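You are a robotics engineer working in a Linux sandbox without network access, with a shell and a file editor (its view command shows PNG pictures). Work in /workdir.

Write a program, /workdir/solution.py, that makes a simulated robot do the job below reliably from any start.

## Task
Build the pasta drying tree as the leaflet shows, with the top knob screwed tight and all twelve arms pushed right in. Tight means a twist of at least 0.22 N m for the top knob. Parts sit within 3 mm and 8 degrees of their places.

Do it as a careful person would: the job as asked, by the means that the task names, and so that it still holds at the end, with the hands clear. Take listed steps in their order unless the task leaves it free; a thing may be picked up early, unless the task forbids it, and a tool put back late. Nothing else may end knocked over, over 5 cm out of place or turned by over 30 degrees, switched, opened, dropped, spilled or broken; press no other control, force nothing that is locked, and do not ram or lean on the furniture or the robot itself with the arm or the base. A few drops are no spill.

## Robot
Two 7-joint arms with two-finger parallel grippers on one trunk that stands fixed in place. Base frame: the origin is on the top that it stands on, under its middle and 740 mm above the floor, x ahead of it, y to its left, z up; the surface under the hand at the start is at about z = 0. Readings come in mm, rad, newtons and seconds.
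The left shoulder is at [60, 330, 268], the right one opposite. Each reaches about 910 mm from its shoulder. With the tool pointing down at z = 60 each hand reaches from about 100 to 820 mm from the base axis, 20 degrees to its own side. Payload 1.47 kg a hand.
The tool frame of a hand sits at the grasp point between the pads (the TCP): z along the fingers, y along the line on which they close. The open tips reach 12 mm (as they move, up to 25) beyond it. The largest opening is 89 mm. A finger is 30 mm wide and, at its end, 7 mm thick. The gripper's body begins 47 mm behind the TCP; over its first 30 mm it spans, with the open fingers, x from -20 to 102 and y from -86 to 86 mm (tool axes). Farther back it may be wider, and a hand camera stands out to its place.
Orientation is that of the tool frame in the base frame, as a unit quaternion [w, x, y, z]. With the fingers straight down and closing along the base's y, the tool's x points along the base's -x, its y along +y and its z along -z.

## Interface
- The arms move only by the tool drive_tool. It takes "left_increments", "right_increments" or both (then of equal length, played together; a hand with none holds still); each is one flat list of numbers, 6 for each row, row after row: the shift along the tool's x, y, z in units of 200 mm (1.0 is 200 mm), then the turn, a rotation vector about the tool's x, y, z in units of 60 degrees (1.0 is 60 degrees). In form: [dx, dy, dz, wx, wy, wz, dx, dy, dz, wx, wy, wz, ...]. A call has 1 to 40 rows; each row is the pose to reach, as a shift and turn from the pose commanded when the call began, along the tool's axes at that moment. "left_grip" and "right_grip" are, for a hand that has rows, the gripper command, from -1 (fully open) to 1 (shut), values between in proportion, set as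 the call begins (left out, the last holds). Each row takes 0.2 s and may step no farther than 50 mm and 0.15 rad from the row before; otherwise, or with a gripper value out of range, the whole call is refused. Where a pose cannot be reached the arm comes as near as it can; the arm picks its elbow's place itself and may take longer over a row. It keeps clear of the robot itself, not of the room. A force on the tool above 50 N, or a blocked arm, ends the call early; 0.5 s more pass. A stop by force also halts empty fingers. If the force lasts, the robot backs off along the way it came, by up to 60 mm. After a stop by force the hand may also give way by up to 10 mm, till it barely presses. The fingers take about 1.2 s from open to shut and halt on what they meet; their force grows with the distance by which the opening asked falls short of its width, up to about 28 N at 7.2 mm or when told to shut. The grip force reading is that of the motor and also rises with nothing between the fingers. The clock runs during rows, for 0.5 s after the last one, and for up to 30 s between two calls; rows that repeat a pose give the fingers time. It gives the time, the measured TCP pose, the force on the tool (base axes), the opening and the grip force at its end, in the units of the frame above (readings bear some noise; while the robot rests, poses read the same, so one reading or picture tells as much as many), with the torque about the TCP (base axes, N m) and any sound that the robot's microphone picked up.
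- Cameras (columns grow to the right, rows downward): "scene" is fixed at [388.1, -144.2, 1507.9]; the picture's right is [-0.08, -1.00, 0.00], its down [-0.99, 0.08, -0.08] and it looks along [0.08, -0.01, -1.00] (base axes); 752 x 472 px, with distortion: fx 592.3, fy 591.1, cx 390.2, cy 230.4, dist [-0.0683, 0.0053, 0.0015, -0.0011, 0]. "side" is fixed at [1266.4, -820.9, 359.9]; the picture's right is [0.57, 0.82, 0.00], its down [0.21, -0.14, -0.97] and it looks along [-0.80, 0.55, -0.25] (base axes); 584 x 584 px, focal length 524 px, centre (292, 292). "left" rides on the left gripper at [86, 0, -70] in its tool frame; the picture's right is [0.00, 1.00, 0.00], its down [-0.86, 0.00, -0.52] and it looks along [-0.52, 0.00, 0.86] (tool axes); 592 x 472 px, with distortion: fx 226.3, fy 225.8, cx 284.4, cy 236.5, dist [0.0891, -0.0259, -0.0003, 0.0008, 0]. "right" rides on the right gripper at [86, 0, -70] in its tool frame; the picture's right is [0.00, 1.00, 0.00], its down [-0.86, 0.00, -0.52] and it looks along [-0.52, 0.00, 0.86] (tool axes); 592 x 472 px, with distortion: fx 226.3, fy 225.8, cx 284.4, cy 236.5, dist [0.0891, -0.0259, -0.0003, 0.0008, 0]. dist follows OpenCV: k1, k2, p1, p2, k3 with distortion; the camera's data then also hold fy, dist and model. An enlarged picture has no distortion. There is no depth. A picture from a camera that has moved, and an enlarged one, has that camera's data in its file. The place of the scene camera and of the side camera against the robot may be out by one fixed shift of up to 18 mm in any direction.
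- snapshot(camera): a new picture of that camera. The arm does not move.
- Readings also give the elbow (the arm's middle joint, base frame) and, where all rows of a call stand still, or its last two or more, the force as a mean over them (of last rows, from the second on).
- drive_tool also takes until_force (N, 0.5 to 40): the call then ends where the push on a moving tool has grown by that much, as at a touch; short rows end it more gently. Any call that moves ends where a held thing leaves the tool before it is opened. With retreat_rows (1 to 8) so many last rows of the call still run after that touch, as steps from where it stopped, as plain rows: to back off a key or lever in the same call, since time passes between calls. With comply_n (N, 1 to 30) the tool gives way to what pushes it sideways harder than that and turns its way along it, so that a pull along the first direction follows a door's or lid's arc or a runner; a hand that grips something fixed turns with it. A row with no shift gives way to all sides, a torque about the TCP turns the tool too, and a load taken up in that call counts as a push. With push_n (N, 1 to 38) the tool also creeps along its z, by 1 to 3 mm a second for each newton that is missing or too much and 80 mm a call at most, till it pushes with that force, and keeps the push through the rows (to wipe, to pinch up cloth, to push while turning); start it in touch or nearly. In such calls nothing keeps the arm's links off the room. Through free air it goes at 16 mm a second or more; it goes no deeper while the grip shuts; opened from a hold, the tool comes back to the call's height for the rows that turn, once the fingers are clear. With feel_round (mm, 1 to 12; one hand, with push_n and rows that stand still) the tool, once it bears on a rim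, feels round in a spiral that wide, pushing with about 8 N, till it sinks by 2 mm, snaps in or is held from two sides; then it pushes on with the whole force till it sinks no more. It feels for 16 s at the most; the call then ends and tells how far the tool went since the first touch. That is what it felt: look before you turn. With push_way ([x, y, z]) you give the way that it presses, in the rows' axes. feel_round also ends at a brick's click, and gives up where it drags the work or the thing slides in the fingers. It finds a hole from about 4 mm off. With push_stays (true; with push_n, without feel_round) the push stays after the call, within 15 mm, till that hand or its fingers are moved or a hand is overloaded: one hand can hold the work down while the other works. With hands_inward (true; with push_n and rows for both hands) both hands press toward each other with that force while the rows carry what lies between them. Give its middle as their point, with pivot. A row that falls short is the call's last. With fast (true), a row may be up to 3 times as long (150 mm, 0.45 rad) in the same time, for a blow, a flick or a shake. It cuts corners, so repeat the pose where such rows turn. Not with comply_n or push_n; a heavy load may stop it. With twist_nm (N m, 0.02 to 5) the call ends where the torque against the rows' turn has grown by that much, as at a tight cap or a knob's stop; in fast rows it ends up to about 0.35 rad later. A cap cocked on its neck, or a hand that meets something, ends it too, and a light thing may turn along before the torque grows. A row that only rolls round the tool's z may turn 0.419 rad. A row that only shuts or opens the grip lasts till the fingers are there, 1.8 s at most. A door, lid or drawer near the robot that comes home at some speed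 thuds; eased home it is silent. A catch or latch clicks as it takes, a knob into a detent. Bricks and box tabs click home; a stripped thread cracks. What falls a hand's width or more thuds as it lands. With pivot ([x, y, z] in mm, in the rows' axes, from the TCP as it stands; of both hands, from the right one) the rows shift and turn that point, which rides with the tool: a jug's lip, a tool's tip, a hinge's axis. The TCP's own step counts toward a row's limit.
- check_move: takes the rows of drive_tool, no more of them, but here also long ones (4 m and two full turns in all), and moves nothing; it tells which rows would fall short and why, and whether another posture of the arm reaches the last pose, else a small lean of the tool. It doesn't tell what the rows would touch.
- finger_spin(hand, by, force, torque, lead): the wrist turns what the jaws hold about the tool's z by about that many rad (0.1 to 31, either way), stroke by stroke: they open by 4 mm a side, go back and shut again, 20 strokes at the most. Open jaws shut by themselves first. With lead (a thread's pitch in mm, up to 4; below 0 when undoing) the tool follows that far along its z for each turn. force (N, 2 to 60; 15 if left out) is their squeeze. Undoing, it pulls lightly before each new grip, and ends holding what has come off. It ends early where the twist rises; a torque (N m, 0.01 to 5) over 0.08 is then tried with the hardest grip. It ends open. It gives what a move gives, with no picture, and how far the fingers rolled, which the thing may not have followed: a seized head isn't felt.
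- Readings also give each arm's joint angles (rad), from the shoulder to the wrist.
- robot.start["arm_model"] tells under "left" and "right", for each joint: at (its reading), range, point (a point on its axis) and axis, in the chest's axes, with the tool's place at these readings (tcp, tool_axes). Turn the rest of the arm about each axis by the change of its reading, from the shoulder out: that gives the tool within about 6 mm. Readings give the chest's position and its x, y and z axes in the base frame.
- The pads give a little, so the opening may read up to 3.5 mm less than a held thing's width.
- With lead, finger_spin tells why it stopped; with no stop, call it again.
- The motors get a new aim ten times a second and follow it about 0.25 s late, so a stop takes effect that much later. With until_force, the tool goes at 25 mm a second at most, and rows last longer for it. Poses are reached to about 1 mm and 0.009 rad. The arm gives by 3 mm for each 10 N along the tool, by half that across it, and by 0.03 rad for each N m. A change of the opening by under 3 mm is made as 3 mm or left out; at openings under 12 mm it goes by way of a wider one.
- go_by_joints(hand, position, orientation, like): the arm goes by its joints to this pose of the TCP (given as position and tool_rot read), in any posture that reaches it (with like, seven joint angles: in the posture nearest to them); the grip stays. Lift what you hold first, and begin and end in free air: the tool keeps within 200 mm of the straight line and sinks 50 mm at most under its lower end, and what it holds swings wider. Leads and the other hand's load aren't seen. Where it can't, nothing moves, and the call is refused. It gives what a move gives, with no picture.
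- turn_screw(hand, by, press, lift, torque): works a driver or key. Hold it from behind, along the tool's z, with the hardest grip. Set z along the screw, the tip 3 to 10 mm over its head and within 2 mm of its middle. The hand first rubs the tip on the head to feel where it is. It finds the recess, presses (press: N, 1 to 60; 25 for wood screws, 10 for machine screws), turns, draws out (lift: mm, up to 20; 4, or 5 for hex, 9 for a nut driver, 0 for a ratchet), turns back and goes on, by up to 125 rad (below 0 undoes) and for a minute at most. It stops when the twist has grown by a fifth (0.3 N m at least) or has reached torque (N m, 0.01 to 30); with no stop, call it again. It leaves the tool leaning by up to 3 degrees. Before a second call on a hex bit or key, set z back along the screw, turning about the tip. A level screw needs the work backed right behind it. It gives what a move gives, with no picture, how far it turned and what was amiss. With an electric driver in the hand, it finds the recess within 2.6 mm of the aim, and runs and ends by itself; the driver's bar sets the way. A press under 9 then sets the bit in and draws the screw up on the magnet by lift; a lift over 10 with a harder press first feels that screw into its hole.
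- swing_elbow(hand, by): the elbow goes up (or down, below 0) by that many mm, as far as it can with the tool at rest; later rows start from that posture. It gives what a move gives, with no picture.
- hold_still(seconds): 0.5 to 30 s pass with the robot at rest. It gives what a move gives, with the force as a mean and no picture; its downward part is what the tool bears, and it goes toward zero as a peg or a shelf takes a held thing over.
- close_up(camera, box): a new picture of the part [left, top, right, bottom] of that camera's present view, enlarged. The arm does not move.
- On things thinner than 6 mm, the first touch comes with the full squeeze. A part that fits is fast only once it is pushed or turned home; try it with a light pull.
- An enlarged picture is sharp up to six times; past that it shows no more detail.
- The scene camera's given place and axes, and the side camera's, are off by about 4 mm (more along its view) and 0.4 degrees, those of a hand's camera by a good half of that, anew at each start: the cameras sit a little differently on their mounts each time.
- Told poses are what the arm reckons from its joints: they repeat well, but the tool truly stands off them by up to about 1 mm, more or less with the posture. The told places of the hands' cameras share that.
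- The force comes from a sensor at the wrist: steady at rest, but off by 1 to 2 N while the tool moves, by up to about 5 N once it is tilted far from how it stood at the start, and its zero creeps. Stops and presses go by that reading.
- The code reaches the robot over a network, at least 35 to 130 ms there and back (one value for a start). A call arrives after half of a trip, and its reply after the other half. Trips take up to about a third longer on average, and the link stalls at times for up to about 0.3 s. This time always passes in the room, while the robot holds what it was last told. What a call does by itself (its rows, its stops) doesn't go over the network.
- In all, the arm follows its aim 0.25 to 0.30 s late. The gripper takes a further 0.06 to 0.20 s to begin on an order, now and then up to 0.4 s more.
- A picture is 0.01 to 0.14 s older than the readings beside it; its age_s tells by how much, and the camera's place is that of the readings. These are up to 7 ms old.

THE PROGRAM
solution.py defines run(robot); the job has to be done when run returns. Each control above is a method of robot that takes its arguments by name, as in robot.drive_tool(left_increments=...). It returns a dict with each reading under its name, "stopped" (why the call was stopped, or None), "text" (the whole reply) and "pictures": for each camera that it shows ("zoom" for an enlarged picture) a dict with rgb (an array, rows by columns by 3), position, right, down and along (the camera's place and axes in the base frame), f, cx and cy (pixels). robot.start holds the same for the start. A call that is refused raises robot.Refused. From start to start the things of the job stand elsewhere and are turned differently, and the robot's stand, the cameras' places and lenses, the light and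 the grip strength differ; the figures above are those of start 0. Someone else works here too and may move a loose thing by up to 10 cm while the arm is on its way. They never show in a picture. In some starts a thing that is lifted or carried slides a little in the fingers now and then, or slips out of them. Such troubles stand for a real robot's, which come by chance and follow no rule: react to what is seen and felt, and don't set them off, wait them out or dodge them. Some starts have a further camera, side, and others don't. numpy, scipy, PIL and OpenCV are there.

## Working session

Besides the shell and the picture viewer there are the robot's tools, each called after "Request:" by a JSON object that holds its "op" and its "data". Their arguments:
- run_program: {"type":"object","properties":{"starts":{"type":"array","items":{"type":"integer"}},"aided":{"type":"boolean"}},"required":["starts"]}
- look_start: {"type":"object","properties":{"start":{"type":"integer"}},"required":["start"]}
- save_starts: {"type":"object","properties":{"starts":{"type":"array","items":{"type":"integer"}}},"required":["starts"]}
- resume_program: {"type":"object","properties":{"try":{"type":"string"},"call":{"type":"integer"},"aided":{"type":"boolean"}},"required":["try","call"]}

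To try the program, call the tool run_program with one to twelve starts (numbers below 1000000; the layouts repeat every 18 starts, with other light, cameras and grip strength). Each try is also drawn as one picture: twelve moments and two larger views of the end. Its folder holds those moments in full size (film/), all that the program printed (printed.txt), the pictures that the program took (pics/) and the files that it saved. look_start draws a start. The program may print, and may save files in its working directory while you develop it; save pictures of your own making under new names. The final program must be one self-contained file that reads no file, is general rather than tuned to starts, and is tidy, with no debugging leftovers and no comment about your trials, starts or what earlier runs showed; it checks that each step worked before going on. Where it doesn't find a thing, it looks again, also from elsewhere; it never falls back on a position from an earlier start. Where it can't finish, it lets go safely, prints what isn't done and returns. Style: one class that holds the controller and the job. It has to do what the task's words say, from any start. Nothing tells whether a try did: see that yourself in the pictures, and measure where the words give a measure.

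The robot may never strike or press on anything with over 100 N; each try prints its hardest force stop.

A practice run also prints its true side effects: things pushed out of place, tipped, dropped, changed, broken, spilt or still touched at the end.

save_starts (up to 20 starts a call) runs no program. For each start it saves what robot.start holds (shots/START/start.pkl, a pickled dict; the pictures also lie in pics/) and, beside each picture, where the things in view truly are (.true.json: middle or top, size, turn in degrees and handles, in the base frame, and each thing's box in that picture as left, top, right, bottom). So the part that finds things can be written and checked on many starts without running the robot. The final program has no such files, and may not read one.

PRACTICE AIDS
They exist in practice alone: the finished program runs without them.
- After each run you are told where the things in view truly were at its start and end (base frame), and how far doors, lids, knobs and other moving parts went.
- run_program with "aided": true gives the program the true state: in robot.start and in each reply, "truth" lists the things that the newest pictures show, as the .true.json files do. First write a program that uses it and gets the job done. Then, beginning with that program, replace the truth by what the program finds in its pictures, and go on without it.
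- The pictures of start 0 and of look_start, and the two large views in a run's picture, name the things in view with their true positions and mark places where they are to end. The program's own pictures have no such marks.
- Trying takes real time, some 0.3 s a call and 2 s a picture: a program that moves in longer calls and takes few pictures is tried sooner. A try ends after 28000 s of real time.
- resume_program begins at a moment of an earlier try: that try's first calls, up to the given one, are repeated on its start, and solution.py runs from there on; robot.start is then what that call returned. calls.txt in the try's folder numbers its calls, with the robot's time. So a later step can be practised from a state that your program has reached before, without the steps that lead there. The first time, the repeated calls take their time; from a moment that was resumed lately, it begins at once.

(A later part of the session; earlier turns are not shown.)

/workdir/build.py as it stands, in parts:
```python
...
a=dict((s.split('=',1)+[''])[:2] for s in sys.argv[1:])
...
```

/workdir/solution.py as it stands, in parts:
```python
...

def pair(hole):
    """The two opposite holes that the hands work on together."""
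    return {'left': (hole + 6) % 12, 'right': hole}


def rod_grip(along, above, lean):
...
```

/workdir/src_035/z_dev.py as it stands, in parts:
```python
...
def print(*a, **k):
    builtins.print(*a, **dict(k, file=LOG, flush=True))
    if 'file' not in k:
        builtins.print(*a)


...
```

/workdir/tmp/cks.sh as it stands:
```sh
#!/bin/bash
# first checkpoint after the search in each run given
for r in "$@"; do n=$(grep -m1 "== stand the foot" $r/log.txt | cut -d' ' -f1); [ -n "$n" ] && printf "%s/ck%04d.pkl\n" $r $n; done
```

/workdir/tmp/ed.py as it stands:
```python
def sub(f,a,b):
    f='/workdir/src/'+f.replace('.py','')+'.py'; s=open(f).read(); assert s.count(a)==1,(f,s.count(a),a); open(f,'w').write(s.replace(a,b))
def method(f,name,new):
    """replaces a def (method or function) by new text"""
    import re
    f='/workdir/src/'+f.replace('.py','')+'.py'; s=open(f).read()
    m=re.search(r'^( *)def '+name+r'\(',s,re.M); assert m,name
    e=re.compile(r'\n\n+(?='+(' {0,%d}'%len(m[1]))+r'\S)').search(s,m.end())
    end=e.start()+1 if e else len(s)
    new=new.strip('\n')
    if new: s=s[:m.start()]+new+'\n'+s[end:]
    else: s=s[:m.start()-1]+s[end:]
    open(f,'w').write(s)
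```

```bash
cd /workdir; python3 - <<'E'
import sys; sys.path.insert(0,'tmp')
from ed import *
sub('b_parts','DEG))\n\n\n\ndef pair','DEG))\n\n\ndef pair')
E
python3 build.py final; python3 - <<'E'
import ast,builtins,symtable,re
src=open('/workdir/solution.py').read(); t=ast.parse(src)
print('blank runs',len(re.findall(r'\n\n\n\n',src)),'max len',max(map(len,src.splitlines())), 'trailing', len(re.findall(r' +\n',src)))
top=symtable.symtable(src,'s','exec'); G={s.get_name() for s in top.get_symbols() if s.is_assigned() or s.is_imported() or s.is_namespace()}
def walk(tb):
    for s in tb.get_symbols():
        if s.is_global() and s.is_referenced() and s.get_name() not in G and not hasattr(builtins,s.get_name()): print('undefined',tb.get_name(),s.get_name())
    for c in tb.get_children(): walk(c)
walk(top)
loads={n.id for n in ast.walk(t) if isinstance(n,ast.Name) and isinstance(n.ctx,ast.Load)}
print('unused globals',[g for g in G if g not in loads])
attrs_l={n.attr for n in ast.walk(t) if isinstance(n,ast.Attribute) and isinstance(n.ctx,ast.Load)}
attrs_s={n.attr for n in ast.walk(t) if isinstance(n,ast.Attribute) and isinstance(n.ctx,ast.Store)}
cls=[n for n in t.body if isinstance(n,ast.ClassDef)]; meths={m.name for c in cls for m in c.body if isinstance(m,ast.FunctionDef)}
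print('classes',[c.name for c in cls],'unused methods',meths-attrs_l,'unused attrs',attrs_s-attrs_l)
print('unknown self attrs',{n.attr for n in ast.walk(t) if isinstance(n,ast.Attribute) and isinstance(n.value,ast.Name) and n.value.id=='self'}-meths-attrs_s)
for f in ast.walk(t):
    if isinstance(f,ast.FunctionDef):
        L={n.id for n in ast.walk(f) if isinstance(n,ast.Name) and isinstance(n.ctx,ast.Load)}
        S={n.id for n in ast.walk(f) if isinstance(n,ast.Name) and isinstance(n.ctx,ast.Store)}|{a.arg for a in f.args.args}
        if S-L-{'_','self'}: print('unused local',f.name,S-L-{'_','self'})
E
sed -n 1,46p src/z_dev.py; sed -n 69,90p src/z_dev.py; grep -n "#" solution.py | cut -c1-150
```

```text
2199 lines
blank runs 0 max len 141 trailing 0
unused globals ['run']
classes ['TreeBuilder'] unused methods {'__init__'} unused attrs set()
unknown self attrs set()


import pickle, time, os, sys, builtins, zipfile, resource


def keep(name, data):
    with zipfile.ZipFile('dump.zip', 'a') as z:
        z.writestr(name, data if isinstance(data, bytes) else pickle.dumps(data))


LOG = open('log.txt', 'w')


def print(*a, **k):
    builtins.print(*a, **dict(k, file=LOG, flush=True))
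    if 'file' not in k:
        builtins.print(*a)


np.set_printoptions(legacy='1.25')
np.set_printoptions(precision=2, suppress=True, linewidth=250)


class Dev(TreeBuilder):
    n = 0

    def call(self, name, **a):
        r = TreeBuilder.call(self, name, **a)
        self.n += 1
        self.truth = r.get('truth')
        extra = [l for l in r['text'].split('\n') if l and not l.startswith(('left_', 'right_', 'chest', 't:', 'left joints', 'right joints', 'head pan', 'stops so far'))]
        if name not in ('snapshot', 'close_up') and (r['stopped'] or extra):
            self.log('  !', name, ' | '.join(e.split('; the commanded')[0] for e in extra)[:200])
        return r

    def log(self, *a):
        print(self.n, round(self.now['t']), *[round(float(v), 2) if isinstance(v, (float, np.floating)) else v for v in a], flush=True, file=LOG)

    def picture(self, hand, points=None):
        p = TreeBuilder.picture(self, hand, points)
        p['n'] = self.n
        if points is not None:
            keep(f'pic{self.n:04d}.pkl', dict({k: v for k, v in p.items() if k != 'log'}, truth=self.truth, hand=hand, tool=self.tool(hand), held=self.held[hand],
                             tree=self.tree, fitted=list(self.fitted), arms=dict(self.arms), by=sys._getframe(1).f_code.co_name))
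        return p



def run(robot):
    b = Dev(robot)
    b.t0 = time.time()
    if RESUME:
        D = pickle.load(open(RESUME, 'rb'))
        D.pop('now')
        b.__dict__.update(D)
        b.cloud = np.float64(b.cloud)
        if len(b.cloud):
            b.update_map()
    try:
        script(b) if 'script' in globals() else b.build()
    except StopIteration:
        pass
    b.log('end', f'cpu {time.process_time():.0f} real {time.time() - b.t0:.0f}')
21:# The arms: the left one mirrors the right one. The joints turn about z and y in turn.
28:# Balls that cover an arm: link, x, y, z, radius. Link 7 is the tool.
36:# Capsules are rows of two ends and a radius.
237:# Solids are coaxial: low end, high end, radius, fillet, is it a hexagon. Holes: frame, radius, is it a hexagon.
251:# The places of the trunk's parts in the foot's frame, in the leaflet's order.
255:# Edges of the open fingers, and the hand camera's usual place, in the tool frame.
262:# How each part stands out: weights for lightness, redness and blueness; the contrast; heights of what is spotted;
263:# how far from its middle or axis the two colours are taken; the least share of its edges that must show.
268:WOOD = .58  # the table's redness less its blueness, in neutral light
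269:CLEAR = .74  # an arm of which fewer edges show is faint
273:END_PUSH = rod_grip(168, 6, 8 * DEG)  # the narrow side of the shut fingers bears on the arm's outer end
275:FACINGS = np.arange(-165, -14, 15) * DEG  # directions from the tree's axis to the right hand
276:PITCH = 1.25  # of the knob's thread
277:HOME = 13.  # from the tree's axis to the inner end of an arm that is right in
278:RIM = 29.  # from the tree's axis to the mouths of the holes
279:# Where an arm's tip is tried, across and up from where the camera shows its hole.
282:WIND_UP = 8 * DEG  # how far the trunk's joints twist before the foot turns along
283:# What the fingers take hold of: its width, their opening before, and the TCP's height on a standing part.
703:        self.lens, self.mount = {}, {}  # for each hand: a whole picture of its camera, and that camera's place
704:        self.warmths = {hand: [WOOD] for hand in HANDS}  # how much redder than blue each camera shows the table
705:        self.held = dict.fromkeys(HANDS)  # name and pose in the tool frame
706:        self.source = {}  # where each hand took its part
707:        self.passing = {}  # for each hand: does it hold its part only to lay it elsewhere
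708:        self.zero = {}  # each hand's force reading in free air
709:        self.cloud = np.zeros((0, 3))  # points of the room
710:        self.known = np.zeros(MAP_SHAPE[:2], bool)  # cells that the robot has been over
711:        self.room = np.full(MAP_SHAPE, 999.)  # the distance to the nearest furniture, for each cell and height
713:        self.bare = np.zeros(MAP_SHAPE[:2], int)  # above 0 where most pictures showed nothing but table
715:        self.loose = []  # name, pose and certainty of the parts on the table
716:        self.phantoms = []  # name and place of sightings that a closer look did not bear out
717:        self.blocked = []  # the middle of a part and the fingertips' places, for each grip that failed
718:        self.slots = []  # empty places in the racks
719:        self.detours = []  # the hands that lately laid an arm on the table because they could not reach such a place
721:        self.dead_ends = []  # postures that led nowhere during the present step
722:        self.site = self.ease = None  # where the tree is to stand, and the costs of the facings there
723:        self.tree = None  # the foot's frame, once it stands where the tree is built
725:        self.arms = {}  # for each filled hole: is its arm right in
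727:    # ----- readings and plain moves
833:    # ----- keeping clear
873:        # Next to the shoulder a small gap is enough, and the map shows walls nearer than they are.
928:            # The margin shrinks toward the two ends, down to what they have themselves.
1063:    # ----- seeing
1294:        # A rod's distance from the camera shows only faintly, so it takes clear signs that it has slid.
1325:    # ----- taking and putting down
1504:    # ----- the foot and the trunk
1811:    # ----- the arms
2054:            if not caught and pressed < reached - 4:  # an arm slides in the fingers
2133:    # ----- the whole job
```

```bash
cd /workdir; export OMP_NUM_THREADS=1 OPENBLAS_NUM_THREADS=1; bash tmp/cks.sh runs/035_start146 runs/035_start143 | xargs -P2 -n1 timeout 200 python3 dev/mock.py
```

```text
143 layout 17 site [ 370. -230.] calls 650 moved 6 turns 4 noroute 2 cpu 30 | The tree is built.
146 layout 2 site [170. -30.] calls 739 moved 8 turns 6 noroute 1 cpu 40 | The tree is built.
```

```bash
cd /workdir; rm -rf src_036; cp -r src src_036; cp solution.py solution_036.py; md5sum solution.py; df -h /workdir | tail -1
```

```text
4ded026eef04e1d671e73507b4e13bd6  solution.py
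/dev/vda        252G   18G   65G  22% /
```

Request:
{"op": "run_program", "data": {"starts": [1016,1017,1018,1019,1020,1021,1022,1023,1024,1025,1026,1027]}}

```text
start 1016: the program ran to its end; ended at 1760 s after 1226 calls; force stops 0; side effects: none; picture: runs/036_start1016/film.png
truly, at the start (base frame, mm): marble foot middle [392.0, -229.0, 22.0], turned -63.0 degrees; beech post middle [588.0, -121.0, 30.0], turned 43.0 degrees; noodle wand middle [561.0, -170.0, 21.0], turned 43.0 degrees; beech spacer middle [47.0, -62.0, 10.0], turned 146.0 degrees; cherry hub middle [597.0, -575.0, 14.0], turned -81.0 degrees; drying arm middle [803.0, -308.0, 6.0], turned -53.0 degrees; drying arm middle [715.0, -316.0, 22.0], turned 137.0 degrees; drying arm middle [690.0, -343.0, 22.0], turned 137.0 degrees; drying arm middle [665.0, -369.0, 22.0], turned 137.0 degrees; drying arm middle [641.0, -396.0, 22.0], turned 137.0 degrees; drying arm middle [616.0, -422.0, 22.0], turned 137.0 degrees; walnut hub middle [496.0, -499.0, 14.0], turned -101.0 degrees; drying arm middle [346.0, 164.0, 22.0], turned 137.0 degrees; drying arm middle [380.0, 43.0, 6.0], turned -131.0 degrees; drying arm middle [295.0, 111.0, 22.0], turned 137.0 degrees; drying arm middle [271.0, 85.0, 22.0], turned 137.0 degrees
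truly, at the end (base frame, mm): marble foot middle [392.0, -227.0, 22.0], turned -125.0 degrees; beech post middle [392.0, -227.0, 157.0], turned 55.0 degrees; noodle wand middle [429.0, -420.0, 7.0], turned -157.0 degrees; beech spacer middle [392.0, -227.0, 247.0], turned 115.0 degrees; cherry hub middle [392.0, -227.0, 223.0], turned 177.0 degrees; drying arm middle [388.0, -315.0, 271.0], turned 87.0 degrees; drying arm middle [396.0, -139.0, 271.0], turned -93.0 degrees; drying arm middle [480.0, -231.0, 221.0], turned -3.0 degrees; drying arm middle [317.0, -180.0, 268.0], turned -32.0 degrees; drying arm middle [432.0, -305.0, 222.0], turned -62.0 degrees; drying arm middle [344.0, -301.0, 221.0], turned -123.0 degrees; walnut hub middle [392.0, -227.0, 271.0], turned 177.0 degrees; drying arm middle [314.0, -267.0, 269.0], turned 28.0 degrees; drying arm middle [466.0, -275.0, 268.0], turned 147.0 degrees; drying arm middle [439.0, -153.0, 221.0], turned -123.0 degrees; drying arm middle [304.0, -223.0, 221.0], turned -3.0 degrees
Could not push in 2 arms: the right hand did not get hold of the arm
The tree is built.

start 1017: the program ran to its end; ended at 1498 s after 1080 calls; force stops 0; side effects: none; picture: runs/036_start1017/film.png
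truly, at the start (base frame, mm): marble foot middle [57.0, -164.0, 22.0], turned -6.0 degrees; beech post middle [344.0, -23.0, 30.0], turned -7.0 degrees; noodle wand middle [290.0, -34.0, 21.0], turned -7.0 degrees; beech spacer middle [194.0, 60.0, 10.0], turned -119.0 degrees; cherry hub middle [204.0, -85.0, 14.0], turned -8.0 degrees; drying arm middle [407.0, -488.0, 22.0], turned 73.0 degrees; drying arm middle [373.0, -477.0, 22.0], turned 73.0 degrees; drying arm middle [337.0, -466.0, 22.0], turned 73.0 degrees; drying arm middle [303.0, -456.0, 22.0], turned 73.0 degrees; drying arm middle [269.0, -445.0, 22.0], turned 73.0 degrees; drying arm middle [171.0, -408.0, 6.0], turned -102.0 degrees; walnut hub middle [279.0, -244.0, 14.0], turned -54.0 degrees; drying arm middle [438.0, 228.0, 6.0], turned 101.0 degrees; drying arm middle [360.0, 215.0, 22.0], turned 90.0 degrees; drying arm middle [323.0, 215.0, 22.0], turned 90.0 degrees; drying arm middle [287.0, 215.0, 22.0], turned 90.0 degrees
truly, at the end (base frame, mm): marble foot middle [360.0, -272.0, 22.0], turned -159.0 degrees; beech post middle [360.0, -272.0, 157.0], turned -40.0 degrees; noodle wand middle [298.0, -265.0, 108.0], turned -78.0 degrees; beech spacer middle [360.0, -272.0, 247.0], turned 22.0 degrees; cherry hub middle [360.0, -272.0, 223.0], turned 80.0 degrees; drying arm middle [447.0, -285.0, 270.0], turned 171.0 degrees; drying arm middle [442.0, -241.0, 222.0], turned -160.0 degrees; drying arm middle [375.0, -185.0, 221.0], turned -100.0 degrees; drying arm middle [292.0, -216.0, 221.0], turned -40.0 degrees; drying arm middle [414.0, -203.0, 269.0], turned -128.0 degrees; drying arm middle [392.0, -354.0, 271.0], turned -69.0 degrees; walnut hub middle [360.0, -272.0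, 271.0], turned 22.0 degrees; drying arm middle [329.0, -189.0, 273.0], turned 110.0 degrees; drying arm middle [345.0, -359.0, 222.0], turned 80.0 degrees; drying arm middle [428.0, -328.0, 222.0], turned 140.0 degrees; drying arm middle [305.0, -341.0, 270.0], turned 52.0 degrees
Could not look for the parts: the right elbow has no room
Could not fit the walnut: the right hand did not get hold of the walnut
Could not fit the walnut: the walnut is not where it was
The tree is built.

start 1018: the program ran to its end; ended at 1441 s after 1073 calls; force stops 0; side effects: none; picture: runs/036_start1018/film.png
truly, at the start (base frame, mm): marble foot middle [350.0, -289.0, 22.0], turned -84.0 degrees; beech post middle [506.0, -84.0, 30.0], turned 38.0 degrees; noodle wand middle [474.0, -131.0, 21.0], turned 38.0 degrees; beech spacer middle [334.0, -72.0, 10.0], turned -93.0 degrees; cherry hub middle [538.0, -467.0, 14.0], turned 168.0 degrees; drying arm middle [817.0, -323.0, 6.0], turned 133.0 degrees; drying arm middle [706.0, -316.0, 22.0], turned 130.0 degrees; drying arm middle [678.0, -340.0, 22.0], turned 130.0 degrees; drying arm middle [650.0, -363.0, 22.0], turned 130.0 degrees; drying arm middle [623.0, -386.0, 22.0], turned 130.0 degrees; drying arm middle [595.0, -409.0, 22.0], turned 130.0 degrees; walnut hub middle [503.0, -571.0, 14.0], turned 98.0 degrees; drying arm middle [250.0, 182.0, 22.0], turned 151.0 degrees; drying arm middle [232.0, 151.0, 22.0], turned 151.0 degrees; drying arm middle [214.0, 118.0, 22.0], turned 151.0 degrees; drying arm middle [197.0, 87.0, 22.0], turned 151.0 degrees
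truly, at the end (base frame, mm): marble foot middle [390.0, -300.0, 22.0], turned 118.0 degrees; beech post middle [390.0, -300.0, 157.0], turned 119.0 degrees; noodle wand middle [392.0, -238.0, 108.0], turned -40.0 degrees; beech spacer middle [390.0, -300.0, 247.0], turned 116.0 degrees; cherry hub middle [390.0, -300.0, 223.0], turned 59.0 degrees; drying arm middle [388.0, -389.0, 268.0], turned -91.0 degrees; drying arm middle [466.0, -257.0, 269.0], turned 30.0 degrees; drying arm middle [466.0, -345.0, 269.0], turned -30.0 degrees; drying arm middle [478.0, -302.0, 221.0], turned 179.0 degrees; drying arm middle [435.0, -225.0, 221.0], turned -121.0 degrees; drying arm middle [347.0, -223.0, 221.0], turned -61.0 degrees; walnut hub middle [390.0, -300.0, 271.0], turned 0.0 degrees; drying arm middle [432.0, -378.0, 221.0], turned 119.0 degrees; drying arm middle [344.0, -376.0, 221.0], turned 59.0 degrees; drying arm middle [302.0, -299.0, 221.0], turned -1.0 degrees; drying arm middle [314.0, -256.0, 269.0], turned -30.0 degrees
The tree is built.

start 1019: the program ran to its end; ended at 1439 s after 1035 calls; force stops 0; side effects: none; picture: runs/036_start1019/film.png
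truly, at the start (base frame, mm): marble foot middle [388.0, -347.0, 22.0], turned -149.0 degrees; beech post middle [551.0, -70.0, 30.0], turned 49.0 degrees; noodle wand middle [530.0, -121.0, 21.0], turned 49.0 degrees; beech spacer middle [424.0, -161.0, 10.0], turned 123.0 degrees; cherry hub middle [553.0, -278.0, 14.0], turned -49.0 degrees; drying arm middle [791.0, -286.0, 22.0], turned 139.0 degrees; drying arm middle [767.0, -313.0, 22.0], turned 139.0 degrees; drying arm middle [743.0, -340.0, 22.0], turned 139.0 degrees; drying arm middle [719.0, -368.0, 22.0], turned 139.0 degrees; drying arm middle [696.0, -395.0, 22.0], turned 139.0 degrees; drying arm middle [580.0, -512.0, 6.0], turned 67.0 degrees; walnut hub middle [479.0, -493.0, 14.0], turned -116.0 degrees; drying arm middle [396.0, 167.0, 6.0], turned -65.0 degrees; drying arm middle [349.0, 73.0, 22.0], turned 102.0 degrees; drying arm middle [313.0, 65.0, 22.0], turned 102.0 degrees; drying arm middle [278.0, 58.0, 22.0], turned 102.0 degrees
truly, at the end (base frame, mm): marble foot middle [385.0, -281.0, 22.0], turned -63.0 degrees; beech post middle [385.0, -281.0, 157.0], turned 0.0 degrees; noodle wand middle [382.0, -343.0, 108.0], turned 47.0 degrees; beech spacer middle [386.0, -281.0, 247.0], turned -147.0 degrees; cherry hub middle [385.0, -281.0, 223.0], turned -61.0 degrees; drying arm middle [310.0, -235.0, 269.0], turned 149.0 degrees; drying arm middle [308.0, -323.0, 269.0], turned -151.0 degrees; drying arm middle [342.0, -204.0, 221.0], turned 119.0 degrees; drying arm middle [430.0, -205.0, 221.0], turned 59.0 degrees; drying arm middle [473.0, -283.0, 221.0], turned -1.0 degrees; drying arm middle [384.0, -369.0, 270.0], turned 89.0 degrees; walnut hub middle [385.0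, -281.0, 271.0], turned -1.0 degrees; drying arm middle [386.0, -193.0, 271.0], turned 89.0 degrees; drying arm middle [297.0, -280.0, 221.0], turned 179.0 degrees; drying arm middle [429.0, -358.0, 221.0], turned 120.0 degrees; drying arm middle [340.0, -357.0, 221.0], turned -120.0 degrees
Could not push in 2 arms: the left hand did not get hold of the arm
The tree is built.

start 1020: the program ran to its end; ended at 1447 s after 1053 calls; force stops 0; side effects: none; picture: runs/036_start1020/film.png
truly, at the start (base frame, mm): marble foot middle [353.0, -303.0, 22.0], turned -66.0 degrees; beech post middle [551.0, -92.0, 30.0], turned 39.0 degrees; noodle wand middle [521.0, -139.0, 21.0], turned 39.0 degrees; beech spacer middle [402.0, -65.0, 10.0], turned -24.0 degrees; cherry hub middle [525.0, -379.0, 14.0], turned -145.0 degrees; drying arm middle [805.0, -262.0, 6.0], turned 131.0 degrees; drying arm middle [759.0, -372.0, 22.0], turned 134.0 degrees; drying arm middle [733.0, -398.0, 22.0], turned 134.0 degrees; drying arm middle [707.0, -423.0, 22.0], turned 134.0 degrees; drying arm middle [682.0, -448.0, 22.0], turned 134.0 degrees; drying arm middle [656.0, -473.0, 22.0], turned 134.0 degrees; walnut hub middle [584.0, -522.0, 14.0], turned -37.0 degrees; drying arm middle [259.0, 68.0, 22.0], turned 134.0 degrees; drying arm middle [233.0, 43.0, 22.0], turned 134.0 degrees; drying arm middle [207.0, 17.0, 22.0], turned 134.0 degrees; drying arm middle [181.0, -8.0, 22.0], turned 134.0 degrees
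truly, at the end (base frame, mm): marble foot middle [411.0, -311.0, 22.0], turned 123.0 degrees; beech post middle [411.0, -311.0, 157.0], turned -59.0 degrees; noodle wand middle [408.0, -249.0, 108.0], turned -35.0 degrees; beech spacer middle [411.0, -311.0, 247.0], turned 99.0 degrees; cherry hub middle [411.0, -311.0, 223.0], turned 61.0 degrees; drying arm middle [406.0, -223.0, 272.0], turned 93.0 degrees; drying arm middle [453.0, -234.0, 222.0], turned 61.0 degrees; drying arm middle [415.0, -399.0, 270.0], turned -87.0 degrees; drying arm middle [499.0, -310.0, 221.0], turned 1.0 degrees; drying arm middle [489.0, -351.0, 269.0], turned 153.0 degrees; drying arm middle [365.0, -236.0, 221.0], turned 121.0 degrees; walnut hub middle [411.0, -311.0, 271.0], turned -177.0 degrees; drying arm middle [368.0, -388.0, 222.0], turned 61.0 degrees; drying arm middle [456.0, -387.0, 221.0], turned 121.0 degrees; drying arm middle [323.0, -313.0, 222.0], turned 1.0 degrees; drying arm middle [337.0, -359.0, 270.0], turned 33.0 degrees
The tree is built.

start 1021: the program ran to its end; ended at 1539 s after 1159 calls; force stops 0; side effects: none; picture: runs/036_start1021/film.png
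truly, at the start (base frame, mm): marble foot middle [393.0, -215.0, 22.0], turned 52.0 degrees; beech post middle [560.0, -57.0, 30.0], turned 46.0 degrees; noodle wand middle [536.0, -108.0, 21.0], turned 46.0 degrees; beech spacer middle [149.0, 29.0, 10.0], turned 64.0 degrees; cherry hub middle [469.0, -378.0, 14.0], turned 63.0 degrees; drying arm middle [810.0, -245.0, 6.0], turned 138.0 degrees; drying arm middle [786.0, -345.0, 22.0], turned 129.0 degrees; drying arm middle [757.0, -368.0, 22.0], turned 129.0 degrees; drying arm middle [730.0, -391.0, 22.0], turned 129.0 degrees; drying arm middle [702.0, -414.0, 22.0], turned 129.0 degrees; drying arm middle [627.0, -458.0, 6.0], turned 130.0 degrees; walnut hub middle [537.0, -300.0, 14.0], turned -63.0 degrees; drying arm middle [363.0, 97.0, 22.0], turned 140.0 degrees; drying arm middle [340.0, 69.0, 22.0], turned 140.0 degrees; drying arm middle [316.0, 41.0, 22.0], turned 140.0 degrees; drying arm middle [293.0, 13.0, 22.0], turned 140.0 degrees
truly, at the end (base frame, mm): marble foot middle [394.0, -214.0, 22.0], turned -73.0 degrees; beech post middle [394.0, -214.0, 157.0], turned 169.0 degrees; noodle wand middle [380.0, -274.0, 108.0], turned 9.0 degrees; beech spacer middle [394.0, -215.0, 247.0], turned 168.0 degrees; cherry hub middle [394.0, -214.0, 223.0], turned -74.0 degrees; drying arm middle [332.0, -151.0, 273.0], turned 135.0 degrees; drying arm middle [308.0, -235.0, 269.0], turned -166.0 degrees; drying arm middle [370.0, -129.0, 221.0], turned 105.0 degrees; drying arm middle [370.0, -299.0, 270.0], turned -105.0 degrees; drying arm middle [333.0, -277.0, 221.0], turned -134.0 degrees; drying arm middle [456.0, -277.0, 271.0], turned -45.0 degrees; walnut hub middle [394.0,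 -214.0, 271.0], turned 104.0 degrees; drying arm middle [416.0, -125.0, 273.0], turned -103.0 degrees; drying arm middle [479.0, -192.0, 269.0], turned 14.0 degrees; drying arm middle [455.0, -151.0, 221.0], turned 46.0 degrees; drying arm middle [418.0, -299.0, 221.0], turned 106.0 degrees
Could not fit the post: the post does not go in
The tree is built.

start 1022: the program ran to its end; ended at 1716 s after 1286 calls; force stops 0; side effects: none; picture: runs/036_start1022/film.png
truly, at the start (base frame, mm): marble foot middle [377.0, -291.0, 22.0], turned -46.0 degrees; beech post middle [497.0, -99.0, 30.0], turned 33.0 degrees; noodle wand middle [463.0, -143.0, 21.0], turned 33.0 degrees; beech spacer middle [301.0, -81.0, 10.0], turned -43.0 degrees; cherry hub middle [490.0, -489.0, 14.0], turned 68.0 degrees; drying arm middle [778.0, -360.0, 22.0], turned 130.0 degrees; drying arm middle [750.0, -383.0, 22.0], turned 130.0 degrees; drying arm middle [722.0, -407.0, 22.0], turned 130.0 degrees; drying arm middle [694.0, -430.0, 22.0], turned 130.0 degrees; drying arm middle [666.0, -453.0, 22.0], turned 130.0 degrees; drying arm middle [594.0, -417.0, 18.0], turned 124.0 degrees; walnut hub middle [675.0, -229.0, 14.0], turned 42.0 degrees; drying arm middle [382.0, 108.0, 6.0], turned 101.0 degrees; drying arm middle [305.0, 132.0, 22.0], turned 115.0 degrees; drying arm middle [271.0, 116.0, 22.0], turned 115.0 degrees; drying arm middle [238.0, 101.0, 22.0], turned 115.0 degrees
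truly, at the end (base frame, mm): marble foot middle [377.0, -291.0, 22.0], turned 128.0 degrees; beech post middle [377.0, -291.0, 157.0], turned -49.0 degrees; noodle wand middle [368.0, -229.0, 108.0], turned -59.0 degrees; beech spacer middle [377.0, -291.0, 247.0], turned 84.0 degrees; cherry hub middle [377.0, -291.0, 223.0], turned -172.0 degrees; drying arm middle [297.0, -256.0, 269.0], turned 156.0 degrees; drying arm middle [290.0, -303.0, 221.0], turned -172.0 degrees; drying arm middle [307.0, -343.0, 270.0], turned -143.0 degrees; drying arm middle [323.0, -222.0, 221.0], turned 129.0 degrees; drying arm middle [411.0, -209.0, 221.0], turned 68.0 degrees; drying arm middle [431.0, -360.0, 221.0], turned 128.0 degrees; walnut hub middle [377.0, -291.0, 271.0], turned -173.0 degrees; drying arm middle [387.0, -378.0, 268.0], turned -83.0 degrees; drying arm middle [344.0, -372.0, 221.0], turned 68.0 degrees; drying arm middle [465.0, -279.0, 221.0], turned -172.0 degrees; drying arm middle [458.0, -326.0, 269.0], turned 157.0 degrees
Could not bring far parts nearer: the left hand did not get hold of the arm
Could not bring far parts nearer: the left hand did not get hold of the arm
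The tree is built.

start 1023: the program ran to its end; ended at 1373 s after 1005 calls; force stops 1, the hardest at 50 N; side effects: none; picture: runs/036_start1023/film.png
truly, at the start (base frame, mm): marble foot middle [343.0, -285.0, 22.0], turned -73.0 degrees; beech post middle [486.0, -108.0, 30.0], turned 40.0 degrees; noodle wand middle [457.0, -155.0, 21.0], turned 40.0 degrees; beech spacer middle [247.0, -74.0, 10.0], turned -147.0 degrees; cherry hub middle [612.0, -598.0, 14.0], turned -174.0 degrees; drying arm middle [747.0, -366.0, 22.0], turned 120.0 degrees; drying arm middle [716.0, -384.0, 22.0], turned 120.0 degrees; drying arm middle [684.0, -403.0, 22.0], turned 120.0 degrees; drying arm middle [653.0, -421.0, 22.0], turned 120.0 degrees; drying arm middle [622.0, -439.0, 22.0], turned 120.0 degrees; drying arm middle [499.0, -461.0, 6.0], turned 56.0 degrees; walnut hub middle [675.0, -198.0, 14.0], turned -66.0 degrees; drying arm middle [297.0, 178.0, 22.0], turned 134.0 degrees; drying arm middle [271.0, 153.0, 22.0], turned 134.0 degrees; drying arm middle [244.0, 127.0, 22.0], turned 134.0 degrees; drying arm middle [219.0, 102.0, 22.0], turned 134.0 degrees
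truly, at the end (base frame, mm): marble foot middle [399.0, -302.0, 22.0], turned -58.0 degrees; beech post middle [399.0, -302.0, 157.0], turned 119.0 degrees; noodle wand middle [401.0, -364.0, 108.0], turned 114.0 degrees; beech spacer middle [400.0, -302.0, 247.0], turned 92.0 degrees; cherry hub middle [399.0, -302.0, 223.0], turned -121.0 degrees; drying arm middle [472.0, -252.0, 269.0], turned 35.0 degrees; drying arm middle [488.0, -303.0, 221.0], turned -1.0 degrees; drying arm middle [478.0, -342.0, 269.0], turned 153.0 degrees; drying arm middle [442.0, -379.0, 221.0], turned -61.0 degrees; drying arm middle [354.0, -377.0, 222.0], turned -121.0 degrees; drying arm middle [357.0, -225.0, 221.0], turned -61.0 degrees; walnut hub middle [399.0, -302.0, 271.0], turned -117.0 degrees; drying arm middle [447.0, -227.0, 221.0], turned -123.0 degrees; drying arm middle [311.0, -300.0, 221.0], turned -1.0 degrees; drying arm middle [321.0, -262.0, 271.0], turned -27.0 degrees; drying arm middle [396.0, -214.0, 272.0], turned -88.0 degrees
The tree is built.

start 1024: the program ran to its end; ended at 1859 s after 1396 calls; force stops 0; side effects: none; picture: runs/036_start1024/film.png
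truly, at the start (base frame, mm): marble foot middle [331.0, -283.0, 22.0], turned -75.0 degrees; beech post middle [492.0, -56.0, 30.0], turned 39.0 degrees; noodle wand middle [462.0, -103.0, 21.0], turned 39.0 degrees; beech spacer middle [66.0, -93.0, 10.0], turned 148.0 degrees; cherry hub middle [536.0, -237.0, 14.0], turned 91.0 degrees; drying arm middle [745.0, -407.0, 22.0], turned 143.0 degrees; drying arm middle [724.0, -436.0, 22.0], turned 143.0 degrees; drying arm middle [701.0, -465.0, 22.0], turned 143.0 degrees; drying arm middle [679.0, -494.0, 22.0], turned 143.0 degrees; drying arm middle [658.0, -523.0, 22.0], turned 143.0 degrees; drying arm middle [636.0, -551.0, 22.0], turned 143.0 degrees; walnut hub middle [503.0, -348.0, 14.0], turned -47.0 degrees; drying arm middle [296.0, 155.0, 22.0], turned 132.0 degrees; drying arm middle [269.0, 131.0, 22.0], turned 132.0 degrees; drying arm middle [241.0, 106.0, 22.0], turned 132.0 degrees; drying arm middle [214.0, 82.0, 22.0], turned 132.0 degrees
truly, at the end (base frame, mm): marble foot middle [389.0, -267.0, 22.0], turned -118.0 degrees; beech post middle [389.0, -267.0, 157.0], turned -117.0 degrees; noodle wand middle [336.0, -300.0, 108.0], turned 24.0 degrees; beech spacer middle [389.0, -267.0, 247.0], turned -151.0 degrees; cherry hub middle [389.0, -267.0, 223.0], turned -57.0 degrees; drying arm middle [462.0, -217.0, 268.0], turned 34.0 degrees; drying arm middle [477.0, -262.0, 221.0], turned 3.0 degrees; drying arm middle [395.0, -355.0, 270.0], turned -87.0 degrees; drying arm middle [468.0, -305.0, 268.0], turned -26.0 degrees; drying arm middle [437.0, -340.0, 220.0], turned -57.0 degrees; drying arm middle [349.0, -345.0, 221.0], turned -117.0 degrees; walnut hub middle [389.0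, -267.0, 271.0], turned -116.0 degrees; drying arm middle [316.0, -316.0, 269.0], turned 34.0 degrees; drying arm middle [428.0, -188.0, 220.0], turned -116.0 degrees; drying arm middle [382.0, -179.0, 272.0], turned -86.0 degrees; drying arm middle [301.0, -272.0, 221.0], turned 4.0 degrees
Could not fit the spacer: the right hand did not get hold of the spacer
Could not fit the spacer: the spacer is not where it was
Could not push in 2 arms: the right arm met something
Could not push in 2 arms: an arm did not go into its hole
The tree is built.

start 1025: the program ran to its end; ended at 1659 s after 1155 calls; force stops 0; side effects: none; picture: runs/036_start1025/film.png
truly, at the start (base frame, mm): marble foot middle [155.0, -202.0, 22.0], turned -52.0 degrees; beech post middle [438.0, -64.0, 30.0], turned 57.0 degrees; noodle wand middle [424.0, -118.0, 21.0], turned 57.0 degrees; beech spacer middle [99.0, 1.0, 10.0], turned -131.0 degrees; cherry hub middle [354.0, -269.0, 14.0], turned -122.0 degrees; drying arm middle [626.0, -233.0, 22.0], turned 166.0 degrees; drying arm middle [618.0, -268.0, 22.0], turned 166.0 degrees; drying arm middle [609.0, -304.0, 22.0], turned 166.0 degrees; drying arm middle [601.0, -339.0, 22.0], turned 166.0 degrees; drying arm middle [592.0, -374.0, 22.0], turned 166.0 degrees; drying arm middle [456.0, -388.0, 6.0], turned 138.0 degrees; walnut hub middle [426.0, -493.0, 14.0], turned -173.0 degrees; drying arm middle [262.0, 225.0, 6.0], turned -51.0 degrees; drying arm middle [172.0, 208.0, 22.0], turned 133.0 degrees; drying arm middle [144.0, 183.0, 22.0], turned 133.0 degrees; drying arm middle [118.0, 159.0, 22.0], turned 133.0 degrees
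truly, at the end (base frame, mm): marble foot middle [371.0, -229.0, 22.0], turned 137.0 degrees; beech post middle [371.0, -229.0, 157.0], turned -45.0 degrees; noodle wand middle [354.0, -170.0, 108.0], turned -80.0 degrees; beech spacer middle [371.0, -229.0, 247.0], turned -29.0 degrees; cherry hub middle [371.0, -229.0, 223.0], turned 16.0 degrees; drying arm middle [434.0, -290.0, 221.0], turned -44.0 degrees; drying arm middle [285.0, -210.0, 271.0], turned -13.0 degrees; drying arm middle [456.0, -205.0, 221.0], turned -164.0 degrees; drying arm middle [308.0, -168.0, 221.0], turned 136.0 degrees; drying arm middle [392.0, -143.0, 221.0], turned 76.0 degrees; drying arm middle [345.0, -145.0, 273.0], turned -73.0 degrees; walnut hub middle [371.0, -229.0, 271.0], turned 17.0 degrees; drying arm middle [398.0, -313.0, 270.0], turned -73.0 degrees; drying arm middle [349.0, -315.0, 222.0], turned 75.0 degrees; drying arm middle [286.0, -253.0, 222.0], turned 16.0 degrees; drying arm middle [311.0, -294.0, 270.0], turned 47.0 degrees
Could not fit the spacer: the right hand did not get hold of the spacer
Could not fit the spacer: the spacer is not where it was
Could not fit the knob: the right arm met something
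The tree is built.

start 1026: the program ran to its end; ended at 939 s after 674 calls; force stops 0; side effects: none; picture: runs/036_start1026/film.png
truly, at the start (base frame, mm): marble foot middle [405.0, -214.0, 22.0], turned -43.0 degrees; beech post middle [556.0, -63.0, 30.0], turned 51.0 degrees; noodle wand middle [536.0, -115.0, 21.0], turned 51.0 degrees; beech spacer middle [133.0, -224.0, 10.0], turned 109.0 degrees; cherry hub middle [610.0, -290.0, 14.0], turned -73.0 degrees; drying arm middle [725.0, -387.0, 22.0], turned 160.0 degrees; drying arm middle [713.0, -421.0, 22.0], turned 160.0 degrees; drying arm middle [701.0, -456.0, 22.0], turned 160.0 degrees; drying arm middle [689.0, -490.0, 22.0], turned 160.0 degrees; drying arm middle [677.0, -523.0, 22.0], turned 160.0 degrees; drying arm middle [665.0, -557.0, 22.0], turned 160.0 degrees; walnut hub middle [511.0, -436.0, 14.0], turned -1.0 degrees; drying arm middle [394.0, 163.0, 6.0], turned -10.0 degrees; drying arm middle [328.0, 107.0, 22.0], turned 155.0 degrees; drying arm middle [312.0, 74.0, 22.0], turned 155.0 degrees; drying arm middle [297.0, 41.0, 22.0], turned 155.0 degrees
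truly, at the end (base frame, mm): marble foot middle [405.0, -214.0, 22.0], turned -43.0 degrees; beech post middle [405.0, -214.0, 157.0], turned 136.0 degrees; noodle wand middle [423.0, -274.0, 108.0], turned 98.0 degrees; beech spacer middle [214.0, -152.0, 15.0], turned 2.0 degrees; cherry hub middle [405.0, -215.0, 223.0], turned -102.0 degrees; drying arm middle [725.0, -387.0, 22.0], turned 160.0 degrees; drying arm middle [713.0, -421.0, 22.0], turned 160.0 degrees; drying arm middle [701.0, -456.0, 22.0], turned 160.0 degrees; drying arm middle [689.0, -490.0, 22.0], turned 160.0 degrees; drying arm middle [677.0, -523.0, 22.0], turned 160.0 degrees; drying arm middle [665.0, -557.0, 22.0], turned 160.0 degrees; walnut hub middle [511.0, -436.0, 14.0], turned -1.0 degrees; drying arm middle [140.0, 91.0, 6.0], turned 98.0 degrees; drying arm middle [328.0, 107.0, 22.0], turned 155.0 degrees; drying arm middle [312.0, 74.0, 22.0], turned 155.0 degrees; drying arm middle [297.0, 41.0, 22.0], turned 155.0 degrees
Could not fit the spacer: the right hand did not get hold of the spacer
Could not fit the spacer: the spacer is not in the right hand as it should be
Could not fit the spacer: the spacer is nowhere to be seen
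Could not fit the spacer: the spacer is nowhere to be seen
Could not fit the spacer: the spacer is nowhere to be seen
Could not fit the spacer: the spacer is nowhere to be seen
Could not fit the spacer: the spacer is nowhere to be seen
Could not fit the spacer: the spacer is nowhere to be seen
Could not fit the spacer: the right arm met something
Not done: fit the spacer; fit the walnut; fit the knob; screw the knob tight; push in 12 arms

start 1027: the program ran to its end; ended at 1856 s after 1368 calls; force stops 0; side effects: none; picture: runs/036_start1027/film.png
truly, at the start (base frame, mm): marble foot middle [229.0, -217.0, 22.0], turned -177.0 degrees; beech post middle [413.0, -304.0, 30.0], turned -4.0 degrees; noodle wand middle [359.0, -318.0, 21.0], turned -4.0 degrees; beech spacer middle [317.0, -45.0, 10.0], turned 163.0 degrees; cherry hub middle [121.0, -450.0, 14.0], turned -153.0 degrees; drying arm middle [465.0, -550.0, 22.0], turned 92.0 degrees; drying arm middle [429.0, -551.0, 22.0], turned 92.0 degrees; drying arm middle [392.0, -552.0, 22.0], turned 92.0 degrees; drying arm middle [356.0, -554.0, 22.0], turned 92.0 degrees; drying arm middle [320.0, -555.0, 22.0], turned 92.0 degrees; drying arm middle [283.0, -513.0, 22.0], turned 92.0 degrees; walnut hub middle [210.0, -658.0, 14.0], turned -162.0 degrees; drying arm middle [477.0, -22.0, 6.0], turned -94.0 degrees; drying arm middle [410.0, 65.0, 22.0], turned 90.0 degrees; drying arm middle [373.0, 65.0, 22.0], turned 90.0 degrees; drying arm middle [337.0, 65.0, 22.0], turned 90.0 degrees
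truly, at the end (base frame, mm): marble foot middle [401.0, 289.0, 22.0], turned 7.0 degrees; beech post middle [401.0, 289.0, 157.0], turned -112.0 degrees; noodle wand middle [458.0, 265.0, 108.0], turned 90.0 degrees; beech spacer middle [401.0, 289.0, 247.0], turned 21.0 degrees; cherry hub middle [401.0, 289.0, 223.0], turned -112.0 degrees; drying arm middle [332.0, 235.0, 271.0], turned -142.0 degrees; drying arm middle [320.0, 322.0, 269.0], turned -23.0 degrees; drying arm middle [434.0, 371.0, 221.0], turned 68.0 degrees; drying arm middle [314.0, 276.0, 222.0], turned 8.0 degrees; drying arm middle [346.0, 358.0, 221.0], turned -51.0 degrees; drying arm middle [413.0, 201.0, 273.0], turned -83.0 degrees; walnut hub middle [401.0, 289.0, 271.0], turned -172.0 degrees; drying arm middle [471.0, 343.0, 268.0], turned -142.0 degrees; drying arm middle [455.0, 220.0, 221.0], turned 128.0 degrees; drying arm middle [368.0, 207.0, 221.0], turned 68.0 degrees; drying arm middle [488.0, 301.0, 221.0], turned -172.0 degrees
Could not stand the foot: the left elbow has no room
Could not push in 10 arms: the right hand did not get hold of the arm
Could not push in 2 arms: the right hand did not get hold of the arm
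The tree is built.
```

```bash
cd /workdir; md5sum solution.py; ls runs/036_start1016 runs/036_start1016/film; ls runs/036_start1016/pics | wc -l; head -5 runs/036_start1016/calls.txt | cut -c1-300
```

```text
4ded026eef04e1d671e73507b4e13bd6  solution.py
runs/036_start1016:
calls.txt
film
film.png
pics
printed.txt
solution.py

runs/036_start1016/film:
00_0s.png
01_53s.png
02_104s.png
03_166s.png
04_260s.png
05_403s.png
06_628s.png
07_773s.png
08_952s.png
09_1174s.png
10_1445s.png
11_1760s.png
216
1 2.1 s drive_tool
2 2.2 s snapshot
3 2.4 s snapshot
4 2.6 s snapshot
5 4.3 s drive_tool
```

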